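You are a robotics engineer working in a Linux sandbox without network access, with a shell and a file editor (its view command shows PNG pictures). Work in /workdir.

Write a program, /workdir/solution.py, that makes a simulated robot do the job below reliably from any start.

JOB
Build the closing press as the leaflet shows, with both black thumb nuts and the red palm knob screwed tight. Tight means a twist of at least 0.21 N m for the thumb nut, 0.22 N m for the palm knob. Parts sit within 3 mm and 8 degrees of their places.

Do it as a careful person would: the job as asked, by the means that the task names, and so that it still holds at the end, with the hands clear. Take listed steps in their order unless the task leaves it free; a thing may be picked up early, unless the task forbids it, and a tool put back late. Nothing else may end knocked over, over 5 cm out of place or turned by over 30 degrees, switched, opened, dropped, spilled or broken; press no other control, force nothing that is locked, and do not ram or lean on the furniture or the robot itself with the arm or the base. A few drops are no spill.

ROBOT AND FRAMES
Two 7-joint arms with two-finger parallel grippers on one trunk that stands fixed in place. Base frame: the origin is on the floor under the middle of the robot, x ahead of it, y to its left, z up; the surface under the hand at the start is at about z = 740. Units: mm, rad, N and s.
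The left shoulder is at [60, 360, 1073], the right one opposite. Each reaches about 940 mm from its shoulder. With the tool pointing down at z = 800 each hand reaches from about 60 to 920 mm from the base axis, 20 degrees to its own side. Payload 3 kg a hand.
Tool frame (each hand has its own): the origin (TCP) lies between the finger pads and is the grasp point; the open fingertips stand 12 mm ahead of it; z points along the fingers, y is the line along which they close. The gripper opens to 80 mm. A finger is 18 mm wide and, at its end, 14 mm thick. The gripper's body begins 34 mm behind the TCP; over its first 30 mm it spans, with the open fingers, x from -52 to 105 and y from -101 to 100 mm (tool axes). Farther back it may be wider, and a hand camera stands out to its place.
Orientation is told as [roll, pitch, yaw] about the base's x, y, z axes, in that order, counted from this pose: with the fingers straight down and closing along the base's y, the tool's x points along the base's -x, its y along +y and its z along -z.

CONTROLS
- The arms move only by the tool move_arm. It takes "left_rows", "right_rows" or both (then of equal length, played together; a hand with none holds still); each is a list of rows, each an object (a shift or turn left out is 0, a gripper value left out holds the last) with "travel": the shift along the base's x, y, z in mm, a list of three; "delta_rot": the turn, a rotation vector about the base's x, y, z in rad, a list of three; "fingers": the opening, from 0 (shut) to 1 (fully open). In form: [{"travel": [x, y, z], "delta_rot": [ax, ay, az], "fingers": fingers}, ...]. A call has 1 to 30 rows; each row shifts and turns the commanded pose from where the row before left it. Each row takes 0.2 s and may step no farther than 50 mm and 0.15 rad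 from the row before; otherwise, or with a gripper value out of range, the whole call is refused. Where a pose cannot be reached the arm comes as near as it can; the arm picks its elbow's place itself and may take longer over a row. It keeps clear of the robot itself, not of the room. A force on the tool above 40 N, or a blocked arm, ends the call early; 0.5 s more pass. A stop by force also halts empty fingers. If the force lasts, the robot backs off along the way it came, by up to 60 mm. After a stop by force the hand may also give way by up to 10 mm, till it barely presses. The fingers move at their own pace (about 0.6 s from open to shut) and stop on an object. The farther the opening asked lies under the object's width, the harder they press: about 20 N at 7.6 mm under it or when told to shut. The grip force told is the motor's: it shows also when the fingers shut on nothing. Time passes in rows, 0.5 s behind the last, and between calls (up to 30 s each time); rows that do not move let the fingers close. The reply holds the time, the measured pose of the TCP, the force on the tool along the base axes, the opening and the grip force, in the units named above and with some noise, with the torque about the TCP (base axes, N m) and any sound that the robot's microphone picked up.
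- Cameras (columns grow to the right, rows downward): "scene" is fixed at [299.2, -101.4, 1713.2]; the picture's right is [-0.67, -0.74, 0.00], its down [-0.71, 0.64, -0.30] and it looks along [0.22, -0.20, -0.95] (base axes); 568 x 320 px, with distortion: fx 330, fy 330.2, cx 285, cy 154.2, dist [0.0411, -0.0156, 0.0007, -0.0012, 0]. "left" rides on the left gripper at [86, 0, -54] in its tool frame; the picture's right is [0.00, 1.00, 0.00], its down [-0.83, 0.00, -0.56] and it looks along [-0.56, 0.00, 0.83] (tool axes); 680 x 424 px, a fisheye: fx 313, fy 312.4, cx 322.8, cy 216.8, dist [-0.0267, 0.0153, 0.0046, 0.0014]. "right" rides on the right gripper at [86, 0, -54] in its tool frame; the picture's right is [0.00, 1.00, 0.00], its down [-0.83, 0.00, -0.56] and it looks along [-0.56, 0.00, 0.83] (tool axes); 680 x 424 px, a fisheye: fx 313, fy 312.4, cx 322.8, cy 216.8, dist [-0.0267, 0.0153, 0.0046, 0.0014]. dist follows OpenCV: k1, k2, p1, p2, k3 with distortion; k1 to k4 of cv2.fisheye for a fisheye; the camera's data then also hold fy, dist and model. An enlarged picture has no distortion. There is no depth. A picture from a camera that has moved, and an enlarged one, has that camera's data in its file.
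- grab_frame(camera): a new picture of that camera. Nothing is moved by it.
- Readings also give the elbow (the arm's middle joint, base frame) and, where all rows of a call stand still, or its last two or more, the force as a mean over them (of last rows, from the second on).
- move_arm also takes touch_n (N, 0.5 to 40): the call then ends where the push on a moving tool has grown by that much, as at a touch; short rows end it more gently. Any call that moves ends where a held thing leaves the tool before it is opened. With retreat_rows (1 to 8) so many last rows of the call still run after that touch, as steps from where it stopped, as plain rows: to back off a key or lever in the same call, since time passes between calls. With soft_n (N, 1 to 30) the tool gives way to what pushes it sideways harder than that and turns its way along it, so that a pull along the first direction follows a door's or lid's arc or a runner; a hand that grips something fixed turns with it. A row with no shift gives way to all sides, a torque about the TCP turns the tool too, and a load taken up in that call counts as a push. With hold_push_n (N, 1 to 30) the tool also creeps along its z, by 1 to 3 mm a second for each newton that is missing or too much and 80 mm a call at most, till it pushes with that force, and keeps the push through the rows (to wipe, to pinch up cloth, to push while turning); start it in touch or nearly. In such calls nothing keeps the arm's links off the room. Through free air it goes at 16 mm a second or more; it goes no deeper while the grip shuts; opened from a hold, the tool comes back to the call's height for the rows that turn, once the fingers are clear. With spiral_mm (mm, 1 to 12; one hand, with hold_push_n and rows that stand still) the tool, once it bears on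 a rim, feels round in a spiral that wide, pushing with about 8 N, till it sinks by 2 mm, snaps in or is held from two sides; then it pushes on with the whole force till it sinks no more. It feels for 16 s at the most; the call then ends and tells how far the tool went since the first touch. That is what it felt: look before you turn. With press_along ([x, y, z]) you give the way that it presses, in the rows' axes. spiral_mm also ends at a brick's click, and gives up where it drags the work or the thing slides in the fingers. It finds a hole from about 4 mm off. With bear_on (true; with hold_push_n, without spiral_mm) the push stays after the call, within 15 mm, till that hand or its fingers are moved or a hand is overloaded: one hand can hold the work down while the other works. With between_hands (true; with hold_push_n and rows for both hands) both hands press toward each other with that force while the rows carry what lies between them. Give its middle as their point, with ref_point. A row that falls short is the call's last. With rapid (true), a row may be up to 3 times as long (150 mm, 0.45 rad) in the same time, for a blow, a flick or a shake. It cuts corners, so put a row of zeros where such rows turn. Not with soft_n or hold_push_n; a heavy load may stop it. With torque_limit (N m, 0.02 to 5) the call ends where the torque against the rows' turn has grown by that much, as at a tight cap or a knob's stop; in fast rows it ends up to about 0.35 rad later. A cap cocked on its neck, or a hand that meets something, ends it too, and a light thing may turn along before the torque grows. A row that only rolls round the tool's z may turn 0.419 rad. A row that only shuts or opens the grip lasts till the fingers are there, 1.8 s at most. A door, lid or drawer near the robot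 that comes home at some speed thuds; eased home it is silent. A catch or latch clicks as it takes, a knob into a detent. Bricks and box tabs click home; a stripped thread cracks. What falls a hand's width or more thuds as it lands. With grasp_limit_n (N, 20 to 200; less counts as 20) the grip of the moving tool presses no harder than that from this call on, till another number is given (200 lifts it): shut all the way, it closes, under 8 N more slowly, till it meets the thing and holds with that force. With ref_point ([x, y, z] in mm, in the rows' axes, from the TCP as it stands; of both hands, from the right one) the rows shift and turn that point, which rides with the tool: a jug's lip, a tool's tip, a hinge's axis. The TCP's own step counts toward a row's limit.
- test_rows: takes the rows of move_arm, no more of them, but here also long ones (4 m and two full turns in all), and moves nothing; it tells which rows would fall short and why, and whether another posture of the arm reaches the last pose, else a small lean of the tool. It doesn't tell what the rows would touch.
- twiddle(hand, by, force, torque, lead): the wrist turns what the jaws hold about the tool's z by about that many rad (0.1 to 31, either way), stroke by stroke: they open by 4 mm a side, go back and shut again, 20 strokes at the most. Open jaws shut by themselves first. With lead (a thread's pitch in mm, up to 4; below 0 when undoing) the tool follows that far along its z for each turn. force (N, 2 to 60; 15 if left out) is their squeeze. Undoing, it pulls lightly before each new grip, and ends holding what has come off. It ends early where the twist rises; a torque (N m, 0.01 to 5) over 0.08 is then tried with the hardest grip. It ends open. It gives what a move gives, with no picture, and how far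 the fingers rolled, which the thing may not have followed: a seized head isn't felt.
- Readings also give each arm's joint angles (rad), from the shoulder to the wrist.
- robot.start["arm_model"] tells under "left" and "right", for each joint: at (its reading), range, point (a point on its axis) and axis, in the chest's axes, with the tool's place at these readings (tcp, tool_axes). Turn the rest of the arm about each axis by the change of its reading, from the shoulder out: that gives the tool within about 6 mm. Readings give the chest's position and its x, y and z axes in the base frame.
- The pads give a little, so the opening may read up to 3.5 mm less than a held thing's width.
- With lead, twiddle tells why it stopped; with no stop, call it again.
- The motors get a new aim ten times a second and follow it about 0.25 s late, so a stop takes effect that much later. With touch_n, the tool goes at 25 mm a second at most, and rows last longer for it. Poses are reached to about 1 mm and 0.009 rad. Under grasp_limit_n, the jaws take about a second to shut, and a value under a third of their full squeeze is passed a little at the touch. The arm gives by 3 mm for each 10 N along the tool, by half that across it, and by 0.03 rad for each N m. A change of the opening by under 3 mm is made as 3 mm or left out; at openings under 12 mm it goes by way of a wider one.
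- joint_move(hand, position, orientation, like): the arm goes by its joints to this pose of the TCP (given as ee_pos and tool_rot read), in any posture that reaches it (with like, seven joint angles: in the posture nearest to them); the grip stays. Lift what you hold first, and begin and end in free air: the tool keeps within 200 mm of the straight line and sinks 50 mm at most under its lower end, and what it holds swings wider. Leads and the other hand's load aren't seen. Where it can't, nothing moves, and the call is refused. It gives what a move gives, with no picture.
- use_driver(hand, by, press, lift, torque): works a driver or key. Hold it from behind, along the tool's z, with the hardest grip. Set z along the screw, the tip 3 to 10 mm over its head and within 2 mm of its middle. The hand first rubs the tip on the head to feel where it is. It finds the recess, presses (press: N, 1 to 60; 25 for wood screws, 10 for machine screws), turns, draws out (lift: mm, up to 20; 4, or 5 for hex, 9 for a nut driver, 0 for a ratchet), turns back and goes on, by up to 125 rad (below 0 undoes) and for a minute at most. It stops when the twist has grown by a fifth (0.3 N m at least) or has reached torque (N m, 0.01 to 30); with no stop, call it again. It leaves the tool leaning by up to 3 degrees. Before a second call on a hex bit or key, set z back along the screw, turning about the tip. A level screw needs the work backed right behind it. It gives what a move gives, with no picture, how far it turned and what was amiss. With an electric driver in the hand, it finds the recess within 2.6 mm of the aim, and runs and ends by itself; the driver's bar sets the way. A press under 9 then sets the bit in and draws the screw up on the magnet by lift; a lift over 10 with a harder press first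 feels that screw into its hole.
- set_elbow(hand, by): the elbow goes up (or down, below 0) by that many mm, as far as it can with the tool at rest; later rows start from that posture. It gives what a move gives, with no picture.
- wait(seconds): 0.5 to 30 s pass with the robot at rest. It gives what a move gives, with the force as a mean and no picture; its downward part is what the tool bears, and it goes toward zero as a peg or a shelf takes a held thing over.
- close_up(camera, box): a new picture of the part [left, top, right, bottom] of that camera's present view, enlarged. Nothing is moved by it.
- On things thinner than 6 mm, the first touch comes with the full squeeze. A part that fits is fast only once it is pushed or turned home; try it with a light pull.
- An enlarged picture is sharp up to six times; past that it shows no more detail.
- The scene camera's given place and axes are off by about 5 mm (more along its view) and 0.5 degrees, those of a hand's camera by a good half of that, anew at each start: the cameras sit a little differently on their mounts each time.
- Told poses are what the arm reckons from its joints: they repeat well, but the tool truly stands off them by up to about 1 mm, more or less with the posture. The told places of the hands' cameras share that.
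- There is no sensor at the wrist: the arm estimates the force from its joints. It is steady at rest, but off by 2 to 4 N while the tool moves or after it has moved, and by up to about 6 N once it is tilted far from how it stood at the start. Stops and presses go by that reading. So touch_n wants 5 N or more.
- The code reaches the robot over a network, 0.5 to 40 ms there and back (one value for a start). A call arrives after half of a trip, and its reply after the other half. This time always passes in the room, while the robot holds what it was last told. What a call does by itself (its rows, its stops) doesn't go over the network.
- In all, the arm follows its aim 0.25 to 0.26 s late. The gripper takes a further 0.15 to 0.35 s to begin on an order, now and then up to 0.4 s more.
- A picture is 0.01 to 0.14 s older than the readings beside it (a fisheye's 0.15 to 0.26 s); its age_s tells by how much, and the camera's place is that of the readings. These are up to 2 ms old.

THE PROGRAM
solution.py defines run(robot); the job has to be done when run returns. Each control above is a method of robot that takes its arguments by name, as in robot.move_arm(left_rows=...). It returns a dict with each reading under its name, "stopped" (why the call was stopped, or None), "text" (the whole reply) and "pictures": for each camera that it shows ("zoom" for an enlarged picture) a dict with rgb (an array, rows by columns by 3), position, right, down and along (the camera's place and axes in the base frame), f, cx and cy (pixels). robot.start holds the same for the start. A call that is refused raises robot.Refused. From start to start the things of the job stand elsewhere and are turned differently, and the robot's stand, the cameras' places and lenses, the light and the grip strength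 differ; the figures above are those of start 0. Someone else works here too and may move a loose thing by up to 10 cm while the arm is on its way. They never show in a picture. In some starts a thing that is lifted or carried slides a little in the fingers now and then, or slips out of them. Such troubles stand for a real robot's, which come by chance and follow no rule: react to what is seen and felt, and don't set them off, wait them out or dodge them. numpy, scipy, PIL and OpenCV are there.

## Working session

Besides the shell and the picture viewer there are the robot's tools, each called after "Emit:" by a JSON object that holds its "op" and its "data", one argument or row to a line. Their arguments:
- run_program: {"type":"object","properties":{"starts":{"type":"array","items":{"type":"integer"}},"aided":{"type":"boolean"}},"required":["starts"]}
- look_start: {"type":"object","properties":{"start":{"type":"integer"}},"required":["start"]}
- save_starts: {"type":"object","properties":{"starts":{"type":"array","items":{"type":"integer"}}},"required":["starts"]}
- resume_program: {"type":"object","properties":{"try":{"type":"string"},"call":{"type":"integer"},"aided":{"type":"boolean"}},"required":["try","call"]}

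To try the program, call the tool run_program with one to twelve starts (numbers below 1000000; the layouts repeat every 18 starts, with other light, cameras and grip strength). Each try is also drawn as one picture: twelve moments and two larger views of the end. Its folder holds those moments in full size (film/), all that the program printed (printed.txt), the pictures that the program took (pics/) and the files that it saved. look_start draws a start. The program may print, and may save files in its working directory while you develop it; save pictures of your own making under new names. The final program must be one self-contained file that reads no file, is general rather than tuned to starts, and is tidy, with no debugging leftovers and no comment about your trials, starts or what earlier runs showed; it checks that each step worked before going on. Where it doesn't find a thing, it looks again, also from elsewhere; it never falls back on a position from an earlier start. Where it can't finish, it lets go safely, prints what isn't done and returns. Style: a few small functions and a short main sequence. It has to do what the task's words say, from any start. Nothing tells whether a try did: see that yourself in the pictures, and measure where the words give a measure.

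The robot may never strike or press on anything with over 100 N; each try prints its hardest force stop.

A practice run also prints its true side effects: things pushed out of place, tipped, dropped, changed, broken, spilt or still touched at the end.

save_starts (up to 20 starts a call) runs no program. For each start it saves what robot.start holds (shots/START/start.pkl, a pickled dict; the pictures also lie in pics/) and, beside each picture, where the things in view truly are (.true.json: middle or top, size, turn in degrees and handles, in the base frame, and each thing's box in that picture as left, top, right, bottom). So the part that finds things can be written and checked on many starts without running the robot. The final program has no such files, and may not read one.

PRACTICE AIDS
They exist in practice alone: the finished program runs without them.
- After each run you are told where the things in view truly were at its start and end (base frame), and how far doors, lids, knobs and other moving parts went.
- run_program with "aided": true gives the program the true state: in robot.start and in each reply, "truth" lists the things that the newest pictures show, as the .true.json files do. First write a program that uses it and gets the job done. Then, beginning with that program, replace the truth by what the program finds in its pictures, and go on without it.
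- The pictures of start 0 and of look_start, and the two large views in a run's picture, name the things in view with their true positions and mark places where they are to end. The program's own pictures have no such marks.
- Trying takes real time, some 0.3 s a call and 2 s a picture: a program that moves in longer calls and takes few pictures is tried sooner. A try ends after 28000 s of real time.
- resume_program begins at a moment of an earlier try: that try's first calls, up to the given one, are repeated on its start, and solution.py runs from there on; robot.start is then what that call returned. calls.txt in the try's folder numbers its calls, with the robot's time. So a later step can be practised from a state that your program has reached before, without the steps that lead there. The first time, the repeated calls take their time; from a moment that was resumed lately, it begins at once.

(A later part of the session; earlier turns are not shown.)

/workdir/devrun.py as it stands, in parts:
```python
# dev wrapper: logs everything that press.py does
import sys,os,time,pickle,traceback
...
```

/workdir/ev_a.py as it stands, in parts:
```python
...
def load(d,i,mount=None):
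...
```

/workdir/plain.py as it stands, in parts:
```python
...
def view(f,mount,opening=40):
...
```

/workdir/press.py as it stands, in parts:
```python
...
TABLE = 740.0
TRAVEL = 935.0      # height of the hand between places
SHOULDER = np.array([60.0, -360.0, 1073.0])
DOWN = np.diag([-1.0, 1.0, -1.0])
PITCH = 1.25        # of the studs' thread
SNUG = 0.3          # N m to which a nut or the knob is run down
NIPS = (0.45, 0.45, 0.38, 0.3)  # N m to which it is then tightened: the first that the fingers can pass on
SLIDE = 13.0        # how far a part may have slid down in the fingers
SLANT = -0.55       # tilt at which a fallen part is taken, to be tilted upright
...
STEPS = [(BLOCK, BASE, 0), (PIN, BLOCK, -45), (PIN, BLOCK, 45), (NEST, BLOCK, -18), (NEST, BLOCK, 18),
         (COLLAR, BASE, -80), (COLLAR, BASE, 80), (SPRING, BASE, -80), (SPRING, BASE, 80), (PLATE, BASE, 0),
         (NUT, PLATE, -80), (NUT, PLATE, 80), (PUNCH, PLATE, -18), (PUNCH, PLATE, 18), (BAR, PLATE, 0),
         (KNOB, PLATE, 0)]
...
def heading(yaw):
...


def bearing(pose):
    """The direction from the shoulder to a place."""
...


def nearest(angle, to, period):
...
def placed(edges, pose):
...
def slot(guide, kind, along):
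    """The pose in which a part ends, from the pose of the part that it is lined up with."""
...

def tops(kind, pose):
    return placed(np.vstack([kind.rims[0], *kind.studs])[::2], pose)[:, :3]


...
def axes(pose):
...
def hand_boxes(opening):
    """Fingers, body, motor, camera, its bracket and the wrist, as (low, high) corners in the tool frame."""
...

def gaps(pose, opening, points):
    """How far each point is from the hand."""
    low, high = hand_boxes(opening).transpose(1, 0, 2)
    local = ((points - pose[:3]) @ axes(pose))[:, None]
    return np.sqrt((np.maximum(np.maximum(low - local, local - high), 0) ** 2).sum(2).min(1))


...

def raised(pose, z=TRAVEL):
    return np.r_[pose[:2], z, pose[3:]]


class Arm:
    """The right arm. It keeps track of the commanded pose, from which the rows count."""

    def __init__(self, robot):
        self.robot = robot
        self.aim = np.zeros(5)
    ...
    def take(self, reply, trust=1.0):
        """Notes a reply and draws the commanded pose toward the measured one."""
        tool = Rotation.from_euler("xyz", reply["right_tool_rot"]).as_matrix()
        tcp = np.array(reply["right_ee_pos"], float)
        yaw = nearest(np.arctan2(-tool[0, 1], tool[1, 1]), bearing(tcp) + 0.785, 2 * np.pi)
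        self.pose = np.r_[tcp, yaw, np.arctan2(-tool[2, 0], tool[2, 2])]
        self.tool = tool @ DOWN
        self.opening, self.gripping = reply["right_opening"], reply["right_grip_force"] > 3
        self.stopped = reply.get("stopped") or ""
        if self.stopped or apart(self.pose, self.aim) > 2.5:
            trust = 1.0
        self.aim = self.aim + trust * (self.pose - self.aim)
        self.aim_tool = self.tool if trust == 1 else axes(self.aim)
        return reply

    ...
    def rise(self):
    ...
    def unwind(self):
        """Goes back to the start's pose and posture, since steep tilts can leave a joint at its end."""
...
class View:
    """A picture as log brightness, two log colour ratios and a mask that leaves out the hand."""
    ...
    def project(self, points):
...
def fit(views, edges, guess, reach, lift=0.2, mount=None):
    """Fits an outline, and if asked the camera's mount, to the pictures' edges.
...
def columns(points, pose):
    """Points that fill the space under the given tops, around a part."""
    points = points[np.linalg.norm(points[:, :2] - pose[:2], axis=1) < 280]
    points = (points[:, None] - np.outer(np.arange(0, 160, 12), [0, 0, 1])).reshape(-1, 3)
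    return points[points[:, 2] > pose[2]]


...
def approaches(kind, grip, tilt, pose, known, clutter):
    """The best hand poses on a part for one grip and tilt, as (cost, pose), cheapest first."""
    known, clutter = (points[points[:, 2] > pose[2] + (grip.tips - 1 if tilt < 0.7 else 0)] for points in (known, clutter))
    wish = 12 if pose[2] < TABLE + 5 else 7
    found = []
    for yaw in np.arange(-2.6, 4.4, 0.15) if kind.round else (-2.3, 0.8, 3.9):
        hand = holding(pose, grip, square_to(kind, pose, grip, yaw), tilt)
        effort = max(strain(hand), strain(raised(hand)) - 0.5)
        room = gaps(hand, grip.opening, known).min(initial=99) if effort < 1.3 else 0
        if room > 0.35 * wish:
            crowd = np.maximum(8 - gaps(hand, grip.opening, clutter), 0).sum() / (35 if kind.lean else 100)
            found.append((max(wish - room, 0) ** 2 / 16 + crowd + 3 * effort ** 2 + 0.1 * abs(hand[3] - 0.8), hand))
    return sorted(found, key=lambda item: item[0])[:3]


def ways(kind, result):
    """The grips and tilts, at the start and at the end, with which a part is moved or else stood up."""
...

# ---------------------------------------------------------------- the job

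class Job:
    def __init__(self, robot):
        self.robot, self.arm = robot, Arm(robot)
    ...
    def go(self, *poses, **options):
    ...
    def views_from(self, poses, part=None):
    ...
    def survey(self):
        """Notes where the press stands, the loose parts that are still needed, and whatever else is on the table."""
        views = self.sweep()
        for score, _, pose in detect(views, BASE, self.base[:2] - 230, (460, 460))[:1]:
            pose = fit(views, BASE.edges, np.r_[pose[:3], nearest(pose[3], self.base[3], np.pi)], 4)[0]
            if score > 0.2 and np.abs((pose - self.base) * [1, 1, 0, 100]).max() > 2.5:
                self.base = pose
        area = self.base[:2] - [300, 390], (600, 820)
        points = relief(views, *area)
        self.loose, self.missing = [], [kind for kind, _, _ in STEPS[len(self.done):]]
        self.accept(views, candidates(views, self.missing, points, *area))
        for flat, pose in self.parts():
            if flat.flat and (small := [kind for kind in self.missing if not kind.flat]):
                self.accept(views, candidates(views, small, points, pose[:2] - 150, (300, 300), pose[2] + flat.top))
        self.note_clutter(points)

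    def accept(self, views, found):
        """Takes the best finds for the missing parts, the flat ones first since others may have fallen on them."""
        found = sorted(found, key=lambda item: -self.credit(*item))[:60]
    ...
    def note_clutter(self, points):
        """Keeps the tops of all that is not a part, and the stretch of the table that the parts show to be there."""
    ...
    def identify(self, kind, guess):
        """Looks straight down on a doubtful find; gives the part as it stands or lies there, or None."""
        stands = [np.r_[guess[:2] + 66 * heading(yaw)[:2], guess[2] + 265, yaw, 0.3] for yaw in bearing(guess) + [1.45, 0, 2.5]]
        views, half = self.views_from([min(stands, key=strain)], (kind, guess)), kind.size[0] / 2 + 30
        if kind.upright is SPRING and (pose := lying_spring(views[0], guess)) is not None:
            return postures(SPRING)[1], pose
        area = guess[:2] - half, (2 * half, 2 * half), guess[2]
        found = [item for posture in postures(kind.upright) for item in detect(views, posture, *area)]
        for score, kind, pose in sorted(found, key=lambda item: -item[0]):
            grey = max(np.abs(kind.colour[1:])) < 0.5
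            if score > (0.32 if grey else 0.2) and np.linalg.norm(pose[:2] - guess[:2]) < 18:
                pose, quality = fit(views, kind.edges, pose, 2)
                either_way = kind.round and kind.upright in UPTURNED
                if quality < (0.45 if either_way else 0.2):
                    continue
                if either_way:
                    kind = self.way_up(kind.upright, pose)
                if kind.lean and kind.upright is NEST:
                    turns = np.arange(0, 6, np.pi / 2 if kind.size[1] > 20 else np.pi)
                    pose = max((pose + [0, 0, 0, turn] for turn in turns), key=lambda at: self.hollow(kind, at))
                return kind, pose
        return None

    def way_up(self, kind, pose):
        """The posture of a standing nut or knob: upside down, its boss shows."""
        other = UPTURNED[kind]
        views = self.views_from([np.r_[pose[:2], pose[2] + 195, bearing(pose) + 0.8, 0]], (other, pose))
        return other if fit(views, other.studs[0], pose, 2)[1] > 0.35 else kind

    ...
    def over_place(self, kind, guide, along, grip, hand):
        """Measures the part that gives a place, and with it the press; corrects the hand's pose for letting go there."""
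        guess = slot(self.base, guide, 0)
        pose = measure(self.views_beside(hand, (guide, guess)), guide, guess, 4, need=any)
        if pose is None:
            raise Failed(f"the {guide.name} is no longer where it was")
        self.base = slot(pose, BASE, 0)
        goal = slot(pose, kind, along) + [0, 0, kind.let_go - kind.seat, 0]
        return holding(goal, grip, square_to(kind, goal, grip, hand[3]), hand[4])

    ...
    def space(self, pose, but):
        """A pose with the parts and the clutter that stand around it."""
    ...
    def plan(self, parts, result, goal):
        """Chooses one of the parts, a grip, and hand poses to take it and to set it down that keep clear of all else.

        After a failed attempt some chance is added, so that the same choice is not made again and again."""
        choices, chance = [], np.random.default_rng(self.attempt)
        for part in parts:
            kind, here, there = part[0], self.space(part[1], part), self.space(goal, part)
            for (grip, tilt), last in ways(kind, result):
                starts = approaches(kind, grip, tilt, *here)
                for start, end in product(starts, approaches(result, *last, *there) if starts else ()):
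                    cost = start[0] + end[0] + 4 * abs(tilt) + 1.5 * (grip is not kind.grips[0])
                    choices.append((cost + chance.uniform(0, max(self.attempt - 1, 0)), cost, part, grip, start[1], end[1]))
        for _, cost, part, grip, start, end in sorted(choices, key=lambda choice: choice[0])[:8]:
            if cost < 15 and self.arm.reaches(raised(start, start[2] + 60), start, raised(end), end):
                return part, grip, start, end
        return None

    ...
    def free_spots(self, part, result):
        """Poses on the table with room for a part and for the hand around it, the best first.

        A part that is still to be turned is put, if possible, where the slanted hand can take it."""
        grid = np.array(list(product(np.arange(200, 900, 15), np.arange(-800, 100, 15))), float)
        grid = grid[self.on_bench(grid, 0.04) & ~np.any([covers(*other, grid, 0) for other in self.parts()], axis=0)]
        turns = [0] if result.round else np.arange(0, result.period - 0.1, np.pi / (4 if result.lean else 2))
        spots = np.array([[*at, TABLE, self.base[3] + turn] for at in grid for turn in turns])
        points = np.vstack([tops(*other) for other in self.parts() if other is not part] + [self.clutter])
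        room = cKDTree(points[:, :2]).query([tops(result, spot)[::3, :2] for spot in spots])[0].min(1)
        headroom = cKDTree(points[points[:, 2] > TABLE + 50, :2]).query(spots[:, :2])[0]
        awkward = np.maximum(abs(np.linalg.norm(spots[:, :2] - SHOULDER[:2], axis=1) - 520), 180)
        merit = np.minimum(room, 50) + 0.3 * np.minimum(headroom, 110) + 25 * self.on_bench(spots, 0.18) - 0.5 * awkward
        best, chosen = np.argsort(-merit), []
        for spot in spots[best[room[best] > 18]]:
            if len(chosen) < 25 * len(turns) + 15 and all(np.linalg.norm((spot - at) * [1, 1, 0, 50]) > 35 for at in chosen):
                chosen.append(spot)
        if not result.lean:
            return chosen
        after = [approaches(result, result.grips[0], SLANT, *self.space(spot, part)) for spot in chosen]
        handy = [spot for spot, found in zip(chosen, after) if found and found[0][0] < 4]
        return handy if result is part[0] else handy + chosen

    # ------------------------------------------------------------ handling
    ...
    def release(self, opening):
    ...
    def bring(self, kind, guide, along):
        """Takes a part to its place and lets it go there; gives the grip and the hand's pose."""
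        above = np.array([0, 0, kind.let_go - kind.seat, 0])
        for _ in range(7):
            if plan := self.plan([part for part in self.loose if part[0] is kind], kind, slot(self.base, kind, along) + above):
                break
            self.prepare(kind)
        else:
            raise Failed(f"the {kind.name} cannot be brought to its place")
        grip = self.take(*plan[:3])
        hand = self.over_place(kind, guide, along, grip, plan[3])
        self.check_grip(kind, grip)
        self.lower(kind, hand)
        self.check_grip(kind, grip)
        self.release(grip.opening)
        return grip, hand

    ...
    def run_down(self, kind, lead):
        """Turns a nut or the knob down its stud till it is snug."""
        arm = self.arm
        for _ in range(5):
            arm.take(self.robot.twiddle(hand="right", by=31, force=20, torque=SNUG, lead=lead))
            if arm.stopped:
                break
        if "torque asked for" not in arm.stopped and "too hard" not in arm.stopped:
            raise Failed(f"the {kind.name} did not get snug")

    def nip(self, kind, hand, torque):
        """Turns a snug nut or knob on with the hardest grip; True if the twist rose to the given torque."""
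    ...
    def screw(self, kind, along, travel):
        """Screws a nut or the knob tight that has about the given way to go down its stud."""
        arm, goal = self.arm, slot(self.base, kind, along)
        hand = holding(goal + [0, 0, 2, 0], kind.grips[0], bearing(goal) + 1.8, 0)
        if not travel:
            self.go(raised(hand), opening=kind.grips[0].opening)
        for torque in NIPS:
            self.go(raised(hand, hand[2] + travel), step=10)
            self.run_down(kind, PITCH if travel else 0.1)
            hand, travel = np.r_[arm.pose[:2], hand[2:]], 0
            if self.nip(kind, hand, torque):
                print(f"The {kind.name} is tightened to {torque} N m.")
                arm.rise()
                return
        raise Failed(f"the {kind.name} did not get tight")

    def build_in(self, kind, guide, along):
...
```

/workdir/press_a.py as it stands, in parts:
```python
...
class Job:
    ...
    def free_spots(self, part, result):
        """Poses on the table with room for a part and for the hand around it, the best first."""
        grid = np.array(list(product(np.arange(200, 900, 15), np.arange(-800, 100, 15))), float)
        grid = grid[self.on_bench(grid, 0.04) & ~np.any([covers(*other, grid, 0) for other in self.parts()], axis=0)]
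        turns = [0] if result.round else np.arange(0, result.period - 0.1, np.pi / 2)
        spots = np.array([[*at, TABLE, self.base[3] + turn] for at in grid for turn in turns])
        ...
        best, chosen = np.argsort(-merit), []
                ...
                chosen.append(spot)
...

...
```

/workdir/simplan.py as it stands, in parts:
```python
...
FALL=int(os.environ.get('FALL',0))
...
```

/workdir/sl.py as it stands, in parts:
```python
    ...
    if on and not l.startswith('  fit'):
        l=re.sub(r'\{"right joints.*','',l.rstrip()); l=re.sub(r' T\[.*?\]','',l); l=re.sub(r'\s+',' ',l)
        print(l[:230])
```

View /workdir/runs/022_start169/film.png

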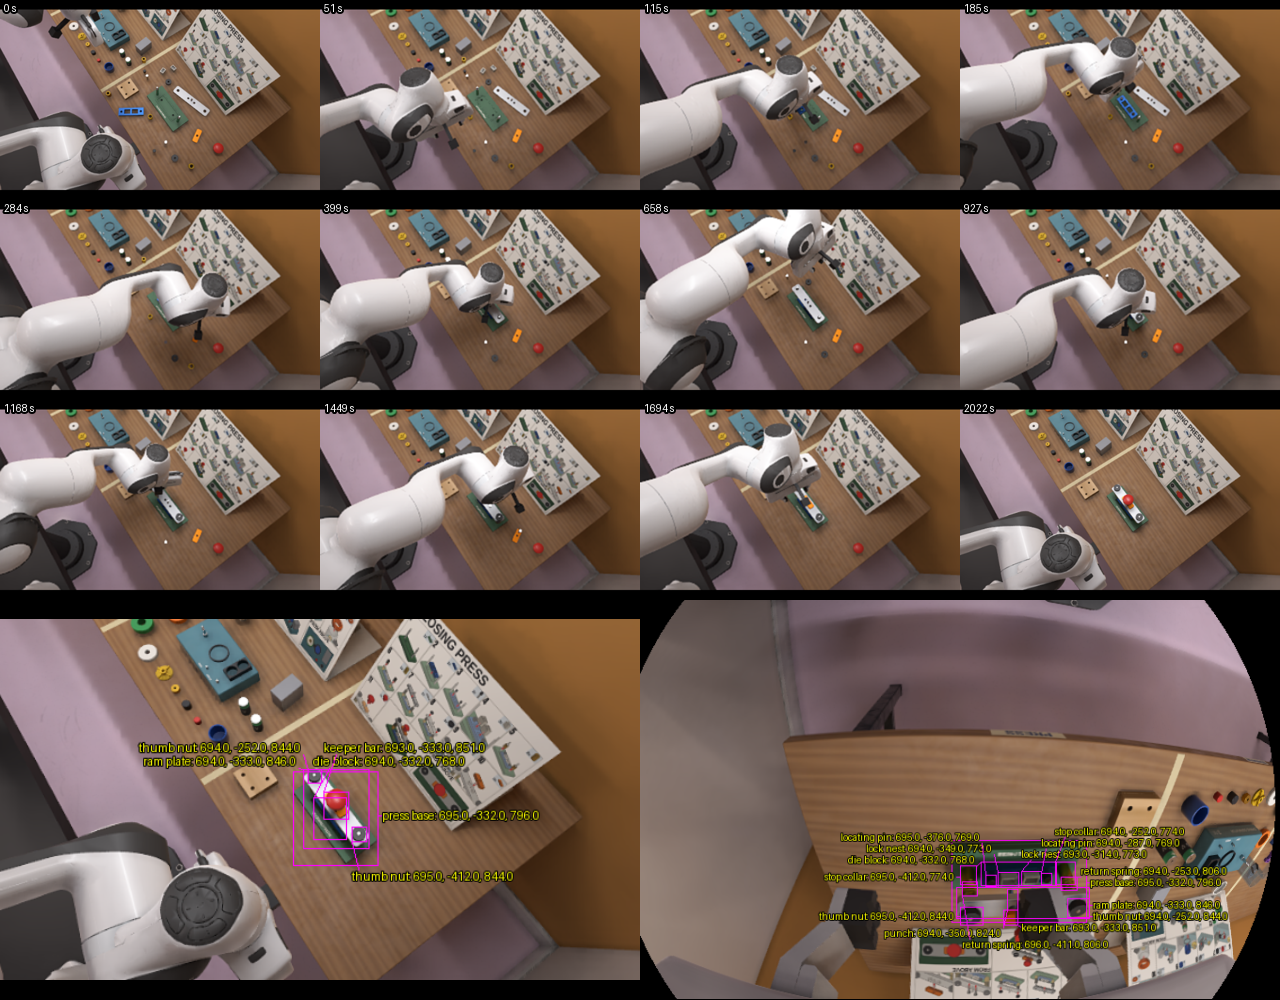

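```bash
cd /workdir && python - <<'E'
s=open('press.py').read()
def rep(a,b):
    global s
    assert s.count(a)==1,(s.count(a),a)
    s=s.replace(a,b)
rep('''NIPS = (0.45, 0.45, 0.38, 0.3)  # N m to which it is then tightened: the first that the fingers can pass on''',
    '''NIPS = (0.45, 0.45, 0.38, 0.32)  # N m to which it is then tightened: the first that the fingers can pass on''')
rep('''def gaps(pose, opening, points):
    """How far each point is from the hand."""
    low, high = hand_boxes(opening).transpose(1, 0, 2)
    local = ((points - pose[:3]) @ axes(pose))[:, None]
    return np.sqrt((np.maximum(np.maximum(low - local, local - high), 0) ** 2).sum(2).min(1))
''','''def forearm(pose):
    """The middle of the forearm's end, a ball of radius FOREARM that stands out beside the wrist."""
    tool = axes(pose)[:, 2]
    side = np.cross(tool, SHOULDER - pose[:3])
    side /= np.linalg.norm(side)
    return pose[:3] - 207 * tool + 88 * np.cross(side, tool) + 85 * side


def gaps(pose, opening, points):
    """How far each point is from the hand and the forearm."""
    low, high = hand_boxes(opening).transpose(1, 0, 2)
    local = ((points - pose[:3]) @ axes(pose))[:, None]
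    to_hand = np.sqrt((np.maximum(np.maximum(low - local, local - high), 0) ** 2).sum(2).min(1))
    return np.minimum(to_hand, np.maximum(np.linalg.norm(points - forearm(pose), axis=1) - FOREARM, 0))
''')
rep('''DOWN = np.diag''','''FOREARM = 72.0
DOWN = np.diag''')
rep('''        room = gaps(hand, grip.opening, known).min(initial=99) if effort < 1.3 else 0
''','''        room = gaps(hand, grip.opening, known).min(initial=forearm(hand)[2] - FOREARM - TABLE) if effort < 1.3 else 0
''')
rep('''axis=1) < 280]''','''axis=1) < 310]''')
rep('''        yaw = nearest(np.arctan2(-tool[0, 1], tool[1, 1]), bearing(tcp) + 0.785, 2 * np.pi)
''','''        yaw = nearest(np.arctan2(-tool[0, 1], tool[1, 1]), bearing(tcp) - reply["right_joint angles"][6], 2 * np.pi)
''')
rep('''def raised(pose, z=TRAVEL):
    return np.r_[pose[:2], z, pose[3:]]
''','''def raised(pose, z=TRAVEL):
    return np.r_[pose[:2], z, pose[3:]]


def looking_down(place, height, aside=0):
    """The easiest hand pose that puts the camera straight over a place, or so far to one side of it."""
    return min((np.r_[place[:3] + 66 * heading(yaw) + side * heading(yaw + np.pi / 2) + [0, 0, height], yaw, 0.3]
                for yaw in bearing(place) + [1.45, 0, 2.5] for side in (aside, -aside)), key=strain)
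''')
rep('''        stands = [np.r_[guess[:2] + 66 * heading(yaw)[:2], guess[2] + 265, yaw, 0.3] for yaw in bearing(guess) + [1.45, 0, 2.5]]
        views, half = self.views_from([min(stands, key=strain)], (kind, guess)), kind.size[0] / 2 + 30
''','''        views, half = self.views_from([looking_down(guess, 265)], (kind, guess)), kind.size[0] / 2 + 30
''')
rep('''        views = self.views_from([np.r_[pose[:2], pose[2] + 195, bearing(pose) + 0.8, 0]], (other, pose))
''','''        views = self.views_from([looking_down(pose, 195, 95)], (other, pose))
''')
rep('''        self.note_clutter(points)

    def accept''','''        self.note_clutter(points)
        self.arm.unwind()

    def accept''')
rep('''

# ---------------------------------------------------------------- the job
''','''

def moves(kind, result, here, there):
    """The ways to take a part here and let it go there, as (cost, grip, the hand's first pose, its last pose)."""
    for (grip, tilt), last in ways(kind, result):
        starts = approaches(kind, grip, tilt, *here)
        for start, end in product(starts, approaches(result, *last, *there) if starts else ()):
            yield start[0] + end[0] + 4 * abs(tilt) + 1.5 * (grip is not kind.grips[0]), grip, start[1], end[1]


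# ---------------------------------------------------------------- the job
''')
rep('''        choices, chance = [], np.random.default_rng(self.attempt)
        for part in parts:
            kind, here, there = part[0], self.space(part[1], part), self.space(goal, part)
            for (grip, tilt), last in ways(kind, result):
                starts = approaches(kind, grip, tilt, *here)
                for start, end in product(starts, approaches(result, *last, *there) if starts else ()):
                    cost = start[0] + end[0] + 4 * abs(tilt) + 1.5 * (grip is not kind.grips[0])
                    choices.append((cost + chance.uniform(0, max(self.attempt - 1, 0)), cost, part, grip, start[1], end[1]))
        for _, cost, part, grip, start, end in sorted(choices, key=lambda choice: choice[0])[:8]:
''','''        chance = np.random.default_rng(self.attempt)
        choices = [(*move, part) for part in parts
                   for move in moves(part[0], result, self.space(part[1], part), self.space(goal, part))]
        choices.sort(key=lambda choice: choice[0] + chance.uniform(0, max(self.attempt - 1, 0)))
        for cost, grip, start, end, part in choices[:8]:
''')
rep('''        """Poses on the table with room for a part and for the hand around it, the best first.

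        A part that is still to be turned is put, if possible, where the slanted hand can take it."""
''','''        """Poses on the table with room for a part and for the hand around it, the best first."""
''')
rep('''        if not result.lean:
            return chosen
        after = [approaches(result, result.grips[0], SLANT, *self.space(spot, part)) for spot in chosen]
        handy = [spot for spot, found in zip(chosen, after) if found and found[0][0] < 4]
        return handy if result is part[0] else handy + chosen
''','''        handy = [spot for spot in chosen if self.handy(part, result, spot)]
        return handy if result.lean and result is part[0] else handy + chosen

    def handy(self, part, result, spot):
        """Whether a part can be taken on from a spot: by the slanted hand if it is still to be turned, else to its place."""
        here = self.space(spot, part)
        if result.lean:
            return any(cost < 4 for cost, _ in approaches(result, result.grips[0], SLANT, *here))
        along = next(along for kind, _, along in STEPS[len(self.done):] if kind is result)
        return any(move[0] < 8 for move in moves(result, result, here, self.space(letting_go(self.base, result, along), part)))
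''')
rep('''def tops(kind, pose):''','''def letting_go(guide, kind, along):
    """The pose over that one in which the fingers leave the part."""
    return slot(guide, kind, along) + [0, 0, kind.let_go - kind.seat, 0]


def tops(kind, pose):''')
rep('''        goal = slot(pose, kind, along) + [0, 0, kind.let_go - kind.seat, 0]
''','''        goal = letting_go(pose, kind, along)
''')
rep('''        above = np.array([0, 0, kind.let_go - kind.seat, 0])
''','')
rep('''kind, slot(self.base, kind, along) + above):''','''kind, letting_go(self.base, kind, along)):''')
rep('''        """Turns a nut or the knob down its stud till it is snug."""
        arm = self.arm
''','''        """Turns a nut or the knob down its stud till it is snug, and rolls the open hand back."""
        arm, yaw = self.arm, self.arm.aim[3]
''')
rep('''        if "torque asked for" not in arm.stopped and "too hard" not in arm.stopped:
            raise''','''        snug = "torque asked for" in arm.stopped or "too hard" in arm.stopped
        self.release(kind.grips[0].opening)
        self.go(np.r_[arm.pose[:3], yaw, 0])
        if not snug:
            raise''')
rep('''        for torque in NIPS:
            self.go(raised(hand, hand[2] + travel), step=10)
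            self.run_down(kind, PITCH if travel else 0.1)
            hand, travel = np.r_[arm.pose[:2], hand[2:]], 0
            if self.nip(kind, hand, torque):
                print(f"The {kind.name} is tightened to {torque} N m.")
                arm.rise()
                return
        raise''','''        self.go(raised(hand, hand[2] + travel), step=10)
        self.run_down(kind, PITCH if travel else 0.1)
        hand[:2] = arm.pose[:2]
        for torque in NIPS:
            if self.nip(kind, hand, torque):
                print(f"The {kind.name} is tightened to {torque} N m.")
                arm.rise()
                return
        raise''')
open('press.py','w').write(s)
E
cat > t3.py <<'E'
import pickle,numpy as np,press as P,glob
np.set_printoptions(precision=1,suppress=True)
for s,pose,n in((169,[764.9,-608.2,787.6,-1.25,-.56],15),(162,[637.8,-524.3,770.8,-1.58,-.55],11)):
    base=pickle.load(open(f'runs/022_start{s}/survey.pkl','rb'))[0]
    pts=np.vstack([P.tops(P.BASE,base)]+[P.tops(k,P.slot(base,k,a)) for k,_,a in P.STEPS[:n]])
    f=P.forearm(np.array(pose)); print(s,base,f,np.linalg.norm(pts-f,axis=1).min())
E
python t3.py; (python simplan.py 0 1 2 3 4 5 6 7 8 > sp_a.txt & python simplan.py 9 10 11 12 13 14 15 16 17 > sp_b.txt; wait); cat sp_a.txt sp_b.txt | cut -c1-400
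```

```text
169 [ 694.1 -332.3  740.     1.6] [ 652.8 -429.9  903.7] 60.226431476818746
162 [ 545.  -340.   740.     1.6] [ 548.2 -345.8  904.7] 36.75518874805053
0 23s nest g0 t0.45 room 16/10 str 0.0/0.0; MOVE lock nest t0.00 str0.0; to t0.00 str0.0; nut g0 t-0.30 room 15/13 str 0.0/0.1
1 21s 
2 26s MOVE die block t0.60 str0.3; to t0.60 str0.0; nest g0 t0.00 room 16/7 str 0.0/0.7; spring g0 t0.45 room 10/5 str 0.0/0.0; spring g0 t0.60 room 21/6 str 0.1/0.0; plate g1 t0.00 room 36/40 str 0.0/0.0; knob g0 t0.45 room 60/99 str 0.5/0.0
3 23s spring g0 t0.45 room 37/5 str 0.0/0.0; plate g3 t0.00 room 22/48 str 0.0/0.0
4 23s MOVE lock nest t0.00 str0.0; to t0.00 str0.0; nest g0 t0.30 room 19/10 str 0.0/0.0
5 24s plate g3 t0.00 room 26/48 str 0.0/0.0
6 26s plate g3 t0.00 room 34/48 str 0.0/0.0; nut g0 t-0.30 room 9/13 str 0.0/0.0
7 21s nest g0 t0.00 room 29/7 str 1.1/0.0; plate g3 t0.00 room 23/48 str 0.0/0.0; bar g1 t0.00 room 27/15 str 0.0/0.0
8 19s MOVE lock nest t0.00 str0.0; to t0.00 str0.0; plate g1 t0.00 room 37/40 str 0.0/0.0
9 24s plate g3 t0.00 room 42/48 str 0.0/0.0; bar g1 t0.00 room 42/15 str 0.0/0.0
10 26s block g1 t0.45 room 12/4 str 0.0/0.0; pin g0 t0.30 room 15/7 str 0.0/0.0; nest g0 t0.45 room 71/10 str 0.6/0.0; MOVE lock nest t-0.30 str0.5; to t-0.30 str0.0; plate g3 t0.00 room 21/48 str 0.0/0.0; punch g0 t0.45 room 51/7 str 0.0/0.0
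11 23s pin g0 t0.45 room 63/7 str 0.0/0.0; nest g0 t0.45 room 11/10 str 0.0/0.0; plate g1 t0.00 room 48/40 str 0.0/0.0; punch g0 t0.30 room 15/7 str 0.0/0.0; bar g1 t0.00 room 32/15 str 0.0/0.0
12 25s block g1 t0.45 room 82/4 str 0.0/0.0; spring g0 t-0.30 room 59/4 str 0.8/0.0; bar g1 t0.00 room 41/15 str 0.0/0.0
13 20s nest g0 t0.45 room 10/10 str 0.3/0.0; plate g3 t0.00 room 12/48 str 0.0/0.0; nut g0 t-0.30 room 18/13 str 0.2/0.0
14 22s nest g0 t0.30 room 22/10 str 0.0/0.0; plate g3 t0.00 room 24/48 str 0.0/0.0
15 20s nest g0 t0.30 room 7/10 str 0.0/0.0; plate g3 t0.00 room 21/48 str 0.0/0.0
16 21s MOVE lock nest t-0.30 str0.9; to t-0.30 str0.0; plate g4 t0.00 room 20/55 str 0.0/0.0
17 16s nest g0 t0.45 room 15/10 str 0.0/0.0; spring g0 t0.30 room 22/4 str 0.0/0.0
```

```bash
cd /workdir && sed -i 's/^NIPS = (0.45, 0.45, 0.38, 0.32)/NIPS = (0.45, 0.45, 0.38, 0.3)/' press.py && (FALL=4 timeout 400 python simplan.py 0 1 2 3 4 5 6 7 8 > sp_a.txt & FALL=4 timeout 400 python simplan.py 9 10 11 12 13 14 15 16 17 > sp_b.txt; wait); cat sp_a.txt sp_b.txt | python -c "
import sys
for l in sys.stdin: print(l.split()[:2], 'falls',l.count('[FALL'),'moves',l.count('MOVE'),[x for x in l.split('; ') if 'FAIL' in x])"; cat simup.py | head -40
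```

```text
['0', '81s'] falls 4 moves 9 []
['1', '53s'] falls 4 moves 6 []
['2', '45s'] falls 3 moves 5 []
['3', '52s'] falls 3 moves 6 []
['4', '42s'] falls 3 moves 5 []
['5', '77s'] falls 4 moves 7 []
['9', '91s'] falls 4 moves 7 []
['10', '80s'] falls 4 moves 9 []
['11', '95s'] falls 4 moves 7 ['FAIL locating pin the locating pin cannot be reached']
['12', '109s'] falls 4 moves 8 []
# offline: can late-stage fallen nuts and knobs be turned upright?
from ev import *
import time,os
class A:
    def reaches(s,*p): return True
    def unwind(s): pass
CL={}
for d in sorted(glob.glob('runs/01[2-4]*/survey.pkl')+glob.glob('runs/01[56]*/survey.pkl')): CL[int(d.split('start')[1].split('/')[0])%18]=pickle.load(open(d,'rb'))
for s0 in map(int,sys.argv[1:]):
    rng=np.random.default_rng(s0); s=s0%18; res=[]; t0=time.time()
    for i,fk in ((11,P.UPTURNED[P.NUT]),(11,P.LYING_NUT),(15,P.UPTURNED[P.KNOB]),(15,P.postures(P.KNOB)[1+s0%2])):
        j=P.Job.__new__(P.Job); j.arm=A(); j.done=[]; j.attempt=1; T=truth(s)
        ps=lambda t:np.array([*t['centre'][:2],740,np.radians(t['yaw'])])
        j.base=ps([t for t in T if t['name']=='press base'][0]); j.loose=[(KINDS[t['name']],ps(t)) for t in T if t['name'] in KINDS]
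        j.clutter=CL[s][3]; j.loose+=[(P.KNOB,p) for n,p in CL[s][2] if n=='palm knob']
        j.bench=None; j.bumps=[]; j.note_clutter(j.clutter.copy()); out=[]
        for k,_,_ in P.STEPS[:i]:
            c=[p for p in j.loose if p[0] is k]; c=c[rng.integers(len(c))]; j.loose=[o for o in j.loose if o is not c]
        j.done=P.STEPS[:i]; k,g,al=P.STEPS[i]
        def take(part,grip,hand): j.loose=[o for o in j.loose if o is not part]; out.append('%s%.1f'%(part[0].name[0].upper(),P.strain(hand))); return grip
        j.take=take; j.set_down=lambda h:out.append('>%.1f'%P.strain(h)); j.identify=lambda k,p:(k,p+np.r_[rng.normal(0,3,2),0,rng.normal(0,.1)])
        part=[p for p in j.loose if p[0] is k][0]; j.loose=[o for o in j.loose if o is not part]
        for _ in range(100):
            pose=part[1]+np.r_[rng.normal(0,25,2),0,rng.uniform(0,6.3)]
            if not P.covers(fk,pose,np.vstack([P.tops(*o) for o in j.parts()]+[j.clutter]),3).any() and not P.covers(P.BASE,j.base,pose[None],0)[0]: break
        j.loose.append((fk,pose)); goal=P.slot(j.base,k,al)+[0,0,k.let_go-k.seat,0]
        try:
            for _ in range(7):
                if j.plan([p for p in j.loose if p[0] is k],k,goal): break
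                j.prepare(k)
            else: out.append(' LOOP')
        except P.Failed as e: out.append(' FAIL %s'%pose.round(1))
        res.append(''.join(out))
    print(s0,'%.0fs'%(time.time()-t0),' | '.join(res),flush=True)
```

```bash
cd /workdir && awk '/^STAGED up|^STAGED side|^STEP|^ <identify|^ >take|^ >set_down|^ <way_up|FAILED|^Looking/' runs/022_start166/log.txt | tail -52 | cut -c1-170
```

```text
STEP t1277 #603 (keeper bar ram plate 0)
 >take t1277 #604 ((keeper bar [ 480.59 -452.61  739.95    0.81]) Grip(24,2.0,0.0,0.00) [ 480.59 -452.61  753.95    0.81    0.  ])
STEP t1304 #624 (palm knob ram plate 0)
 <way_up palm knob cpu 0.1
 <identify (palm knob [ 557.63 -493.84  740.      0.03]) cpu 0.7
 >take t1371 #664 ((palm knob [ 557.63 -493.84  740.      0.03]) Grip(44,14.0,-2.0,0.00) [ 556.55 -495.52  766.84    1.     -0.55])
 >set_down t1391 #670 ([ 619.98 -445.    764.19   -1.57    1.  ])
 <identify (fallen palm knob [ 615.61 -436.24  740.      1.57]) cpu 0.5
STAGED side fallen palm knob (36, 44) [ 615.61 -436.24  740.      1.57]
 >take t1418 #683 ((fallen palm knob [ 615.61 -436.24  740.      4.71]) Grip(44,7.0,3.0,0.00) [ 615.59 -439.24  759.     -1.58    0.  ])
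 >set_down t1449 #689 ([ 602.   -484.99  759.      3.14    0.  ])
 <identify (fallen palm knob [ 602.72 -479.68  740.     -0.01]) cpu 0.5
 >take t1480 #703 ((fallen palm knob [ 602.72 -479.68  740.      3.13]) Grip(44,7.0,3.0,0.00) [ 599.72 -479.66  759.84    3.13   -0.55])
 >set_down t1506 #709 ([ 621.58 -429.74  756.18   -1.25    0.85])
 <way_up upturned palm knob cpu 0.1
 <identify (upturned palm knob [ 623.89 -433.21  740.     -0.18]) cpu 0.7
STAGED up upturned palm knob [ 623.89 -433.21  740.     -0.18]
 <way_up upturned palm knob cpu 0.1
 <identify (upturned palm knob [ 623.76 -433.58  740.      0.21]) cpu 0.7
 >take t1596 #764 ((upturned palm knob [ 623.76 -433.58  740.      0.21]) Grip(44,3.0,-2.0,0.00) [ 622.68 -435.26  755.84    1.     -0.55])
 >set_down t1616 #770 ([ 635.02 -345.    764.68    1.57    0.93])
 <identify (fallen palm knob [ 629.76 -342.93  740.      4.55]) cpu 0.5
 >take t1640 #782 ((fallen palm knob [ 629.76 -342.93  740.      4.55]) Grip(44,9.0,-5.0,0.00) [ 630.59 -338.    761.84   -1.74   -0.55])
 >set_down t1662 #788 ([ 623.3  -451.24  769.78    0.85    0.58])
 <identify None cpu 0.5
 >take t1687 #800 ((palm knob [ 620.   -455.    740.      1.57]) Grip(44,14.0,0.0,0.00) [ 620.   -455.    766.      0.85    0.  ])
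 FAILED take the palm knob is no longer where it was
Looking again: the palm knob is no longer where it was.
 <way_up upturned palm knob cpu 0.1
 <identify (upturned palm knob [ 637.08 -437.48  740.      0.19]) cpu 0.7
 >take t1755 #844 ((upturned palm knob [ 637.08 -437.48  740.      0.19]) Grip(44,3.0,-2.0,0.00) [ 636.54 -439.41  755.84    1.3    -0.55])
 >set_down t1777 #850 ([ 620.02 -495.    764.68    1.57    0.93])
 <identify (fallen palm knob [ 613.35 -486.1   740.      4.57]) cpu 0.5
 >take t1804 #862 ((fallen palm knob [ 613.35 -486.1   740.      4.57]) Grip(44,9.0,-5.0,0.00) [ 614.06 -481.15  761.84   -1.71   -0.55])
 >set_down t1826 #868 ([ 504.9  -500.99  769.78   -0.2     0.58])
 <identify None cpu 0.6
 >take t1848 #880 ((palm knob [ 500.   -500.    740.      1.57]) Grip(44,14.0,0.0,0.00) [ 500.   -500.    766.      0.85    0.  ])
 FAILED take the palm knob is no longer where it was
Looking again: the palm knob is no longer where it was.
 <way_up upturned palm knob cpu 0.1
 <identify (upturned palm knob [ 519.89 -503.04  740.     -0.21]) cpu 0.7
 >take t1913 #924 ((upturned palm knob [ 519.89 -503.04  740.     -0.21]) Grip(44,3.0,-2.0,0.00) [ 521.06 -504.66  755.84    2.2    -0.55])
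 >set_down t1935 #930 ([ 608.55 -451.48  764.68    0.78    0.93])
 <identify (fallen palm knob [ 617.32 -445.83  740.      4.  ]) cpu 0.5
 >take t1958 #942 ((fallen palm knob [ 617.32 -445.83  740.      4.  ]) Grip(44,9.0,5.0,3.14) [ 620.58 -442.04  761.      0.86    0.  ])
 >set_down t1979 #949 ([ 635.02 -345.    761.      1.57    0.  ])
 <identify (fallen palm knob [ 635.32 -338.74  740.      1.46]) cpu 0.6
 >take t2001 #961 ((fallen palm knob [ 635.32 -338.74  740.      1.46]) Grip(44,9.0,-5.0,0.00) [ 634.75 -343.7   761.84    1.46   -0.55])
 >set_down t2020 #967 ([ 623.3  -451.24  769.78    0.85    0.58])
 <way_up palm knob cpu 0.1
 <identify (palm knob [ 619.42 -455.64  740.     -0.04]) cpu 0.6
 >take t2044 #981 ((palm knob [ 619.42 -455.64  740.     -0.04]) Grip(44,14.0,0.0,0.00) [ 619.42 -455.64  766.      1.      0.  ])
```

```bash
cd /workdir && cat vv.py; for s in 162 166 164 165 163 170 167; do echo $s $(grep -E "fit .*fallen palm knob" runs/022_start$s/log.txt | awk '{print $6,$(NF-0)}' | tr '\n' ' '); done; grep -n -A6 "#770 \|#868 \|#788 " runs/022_start166/log.txt | grep -E "move|fit" | sed -E 's/\{"right joints.*//; s/ +/ /g' | cut -c1-200 | head -30
```

```text
import sys,pickle,numpy as np,cv2
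# vv.py start:view ... (run 017 by default; RUN=env)
import os; R=os.environ.get('RUN','017'); W=int(os.environ.get('W',300)); ims=[]
for a in sys.argv[1:]:
    s,v=a.split(':'); im=cv2.resize(pickle.load(open(f'/workdir/runs/{R}_start{s}/v{int(v):03d}.pkl','rb'))[0]['rgb'],(W,W),interpolation=cv2.INTER_AREA)
    im=np.ascontiguousarray(im); cv2.putText(im,a,(4,14),0,0.5,(255,255,0),1); ims.append(im)
while len(ims)%4 and len(ims)>4: ims.append(0*ims[0])
cv2.imwrite('/workdir/pics/t.png',np.vstack([np.hstack(ims[i:i+4]) for i in range(0,len(ims),4)])[...,::-1])
162 v233-233 0.58 v254-254 0.29 v257-257 0.25 v260-260 0.26 v263-263 0.26 v280-280 0.46 v281-281 0.48
166 v222-222 0.52 v223-223 0.52 v244-244 0.38 v245-245 0.15 v266-266 0.30 v267-267 0.15 v288-288 0.28 v289-289 0.49
164
165 v190-190 0.49 v207-207 0.51
163 v212-212 0.38 v229-229 0.40 v230-230 0.38
170 v305-305 0.51 v322-322 0.54
167 v267-267 0.43
1036: #770 t1616 move_10 -> [ 622.5 -435.2 934.9] rot[-0. -0.55 1. ] F[ 1. -1. -2.] T[ 0.17 -0.2 0. ] op42.8 gf36 el[ 201. -400. 1365.] 
1039- #771 t1617 move_3 -> [ 622.6 -435.1 934.7] rot[-0. -0.55 1. ] F[ 1. -1. -2.] T[ 0.18 -0.2 -0.01] op42.8 gf36 el[ 201. -400. 1365.] 
1040- #772 t1622 move_22 -> [ 635.7 -345.1 784.8] rot[0. 0.93 1.57] F[-4. 0. -2.] T[-0.1 -0.04 0.4 ] op42.6 gf35 el[ 322. -280. 1252.] 
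1041- #773 t1625 move_17{'touch_n': 7} -> [ 635.7 -344.9 766.4] rot[0.01 0.93 1.57] F[-3. 1. -2.] T[-0.25 0.1 0.36] op42.6 gf36 el[ 329. -278. 1239.] stopped in row 13 (right hand): the force on the t
1042- #774 t1626 move_1{'grasp_limit_n': 60} -> [ 635.7 -344.9 766.3] rot[0.01 0.93 1.57] F[-3. 1. -3.] T[-0.25 0.1 0.37] op53.6 gf0 el[ 329. -278. 1239.] 
1043- #775 t1628 move_6 -> [ 635.6 -345.1 795.9] rot[0.01 0.93 1.57] F[-3. 1. -2.] T[-0.05 0.21 0.24] op53.6 gf0 el[ 317. -282. 1259.] 
1044- #776 t1630 move_8 -> [ 635.1 -345.2 934.4] rot[0.01 0.93 1.57] F[-3. 1. -3.] T[-0.21 0.25 0.34] op53.6 gf0 el[ 257. -299. 1326.] 
1065: #788 t1662 move_9 -> [ 630.5 -337.5 936.3] rot[-0.01 -0.55 -1.73] F[-2. 0. -2.] T[-0.05 0.05 0.12] op42.6 gf36 el[ 214. -181. 1298.] 
1068- #789 t1663 move_3 -> [ 630.6 -337.5 936.3] rot[-0.01 -0.55 -1.73] F[-2. 0. -2.] T[-0.05 0.05 0.11] op42.6 gf36 el[ 214. -181. 1298.] 
1069- #790 t1670 move_30 -> [ 623.8 -452.1 790.8] rot[0. 0.58 0.85] F[-2. -0. -3.] T[-0.02 0.08 0.19] op42.6 gf35 el[ 325. -286. 1248.] 
1070- #791 t1674 move_17{'touch_n': 7} -> [ 624.4 -452.1 763. ] rot[0. 0.58 0.86] F[-3. 0. -2.] T[-0.03 0.07 0.3 ] op42.6 gf35 el[ 336. -286. 1232.] 
1071- #792 t1675 move_1{'grasp_limit_n': 60} -> [ 624.4 -452. 763. ] rot[0. 0.58 0.86] F[-3. 0. -1.] T[-0.03 0.07 0.31] op53.6 gf0 el[ 336. -286. 1232.] 
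1072- #793 t1677 move_6 -> [ 623.7 -452.2 792.9] rot[0. 0.58 0.86] F[-3. 0. -3.] T[-0.13 0.13 0.32] op53.6 gf0 el[ 325. -287. 1250.] 
1073- #794 t1679 move_8 -> [ 623.6 -452.4 935.5] rot[0. 0.58 0.86] F[-3. 1. -1.] T[-0.03 0.15 0.26] op53.6 gf0 el[ 270. -300. 1316.] 
1173: #868 t1826 move_9 -> [ 614. -481.4 936.9] rot[ 0. -0.55 -1.72] F[-3. 0. -1.] T[-0.17 0.03 0.1 ] op42.8 gf36 el[ 232. -255. 1330.] 
1176- #869 t1827 move_3 -> [ 614.1 -481.5 936.8] rot[ 0. -0.55 -1.72] F[-3. 1. -1.] T[-0.17 0.03 0.11] op42.8 gf36 el[ 232. -255. 1330.] 
1177- #870 t1832 move_23 -> [ 504.9 -500.9 789.8] rot[ 0. 0.58 -0.2 ] F[-3. -3. -3.] T[0.42 0.12 0.03] op42.8 gf36 el[ 310. -337. 1281.] 
1178- #871 t1836 move_17{'touch_n': 7} -> [ 505. -501.3 761.7] rot[ 0. 0.58 -0.2 ] F[-3. -1. -3.] T[ 0.19 0.2 -0.03] op42.8 gf36 el[ 324. -338. 1265.] 
1179- #872 t1837 move_1{'grasp_limit_n': 60} -> [ 505.1 -501.2 761.7] rot[ 0. 0.58 -0.2 ] F[-3. -1. -2.] T[ 0.2 0.2 -0.02] op53.6 gf0 el[ 324. -338. 1265.] 
1180- #873 t1838 move_6 -> [ 504.8 -501.2 791.8] rot[ 0. 0.58 -0.2 ] F[-4. -1. -3.] T[ 0.24 0.13 -0.04] op53.6 gf0 el[ 309. -339. 1283.] 
1181- #874 t1841 move_8 -> [ 504.7 -501.4 934.8] rot[ 0. 0.58 -0.2 ] F[-2. -1. -4.] T[ 0.04 0.26 -0.12] op53.6 gf0 el[ 237. -350. 1347.] 
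```

```bash
cd /workdir && RUN=022 W=280 python vv.py 166:222 166:223 166:244 166:266 166:288 166:289 162:254 162:257 162:280 162:281 163:212 163:229 167:267 170:305 165:190 162:233
```

```text
(no output)
```

View /workdir/pics/t.png

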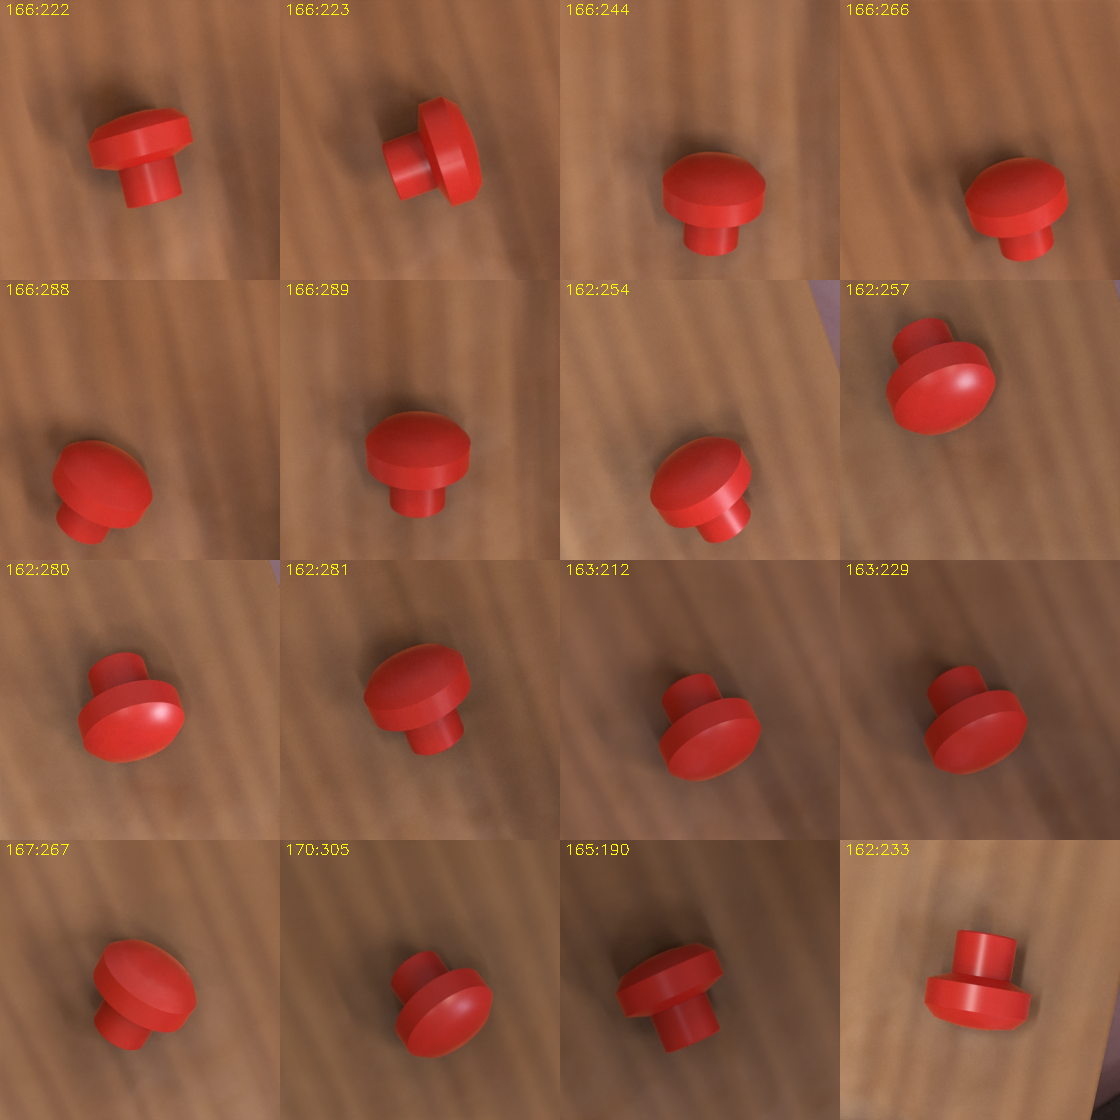

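```bash
cd /workdir && cat > tk2.py <<'E'
import pickle,numpy as np,press as P,cv2,re,sys
np.set_printoptions(precision=2,suppress=True,linewidth=200)
L='166:222 166:223 166:244 166:245 166:266 166:288 166:289 162:254 162:257 162:260 162:263 162:280 162:281 163:212 163:229 167:267 170:305 170:322 165:190 162:233'.split()
ims=[]
for a in L:
    s,v=a.split(':'); pic,mount,hid=pickle.load(open(f'runs/022_start{s}/v{int(v):03d}.pkl','rb')); view=P.View(pic,mount,hid)
    f=[re.search(r'f(\d+)',l[6:])[1] for l in open(f'runs/022_start{s}/log.txt') if l.startswith('  fit') and f' v{v}-{v} ' in l][0]
    guess=pickle.load(open(f'runs/022_start{s}/f{f}.pkl','rb'))[3]
    j=P.Job.__new__(P.Job); j.views_from=lambda *a:[view]; j.way_up=lambda k,p:k
    r=j.identify(P.LYING_KNOB,guess)
    im=pic['rgb'].copy()
    if r:
        for p in view.project(P.placed(r[0].edges,r[1])[:,:3]): cv2.circle(im,tuple(int(x) for x in p),2,(0,255,0),-1)
        print(a,r[0].size,r[1],'%.2f'%P.fit([view],r[0].edges,r[1],2)[1])
    im=cv2.resize(im,(240,240),interpolation=cv2.INTER_AREA); cv2.putText(im,a,(4,14),0,0.5,(255,255,0),1); ims.append(im)
cv2.imwrite('pics/t.png',np.vstack([np.hstack(ims[i:i+5]) for i in range(0,20,5)])[...,::-1])
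E
python tk2.py
```

```text
166:222 (36, 44) [ 615.61 -436.24  740.      1.57] 0.52
166:223 (36, 44) [ 602.72 -479.68  740.     -0.01] 0.52
166:244 (45, 44) [ 631.86 -330.09  740.      1.41] 0.43
166:245 (44, 44) [ 636.45 -437.92  740.      0.26] 0.97
166:266 (45, 44) [ 614.8  -475.53  740.      1.46] 0.42
166:288 (45, 44) [ 626.3  -436.29  740.      0.77] 0.26
166:289 (45, 44) [ 635.32 -338.74  740.      1.46] 0.49
162:254 (45, 44) [ 403.91 -429.24  740.      1.71] 0.31
162:257 (45, 44) [ 414.18 -478.3   740.      4.73] 0.28
162:260 (45, 44) [ 412.81 -480.56  740.      4.6 ] 0.29
162:263 (45, 44) [ 410.52 -481.55  740.      4.57] 0.27
162:280 (45, 44) [ 411.66 -480.22  740.      4.57] 0.46
162:281 (45, 44) [ 634.07 -530.61  740.      1.56] 0.48
163:212 (45, 44) [ 591.35 -572.96  740.      4.67] 0.38
163:229 (45, 44) [ 591.35 -572.86  740.      4.67] 0.40
167:267 (45, 44) [ 619.6  -555.28  740.      0.55] 0.43
170:305 (45, 44) [ 512.89 -513.87  740.      4.89] 0.52
170:322 (45, 44) [ 512.82 -513.91  740.      4.89] 0.54
165:190 (36, 44) [ 446.46 -496.49  740.      1.5 ] 0.49
162:233 (36, 44) [ 391.71 -263.61  740.      4.72] 0.58
```

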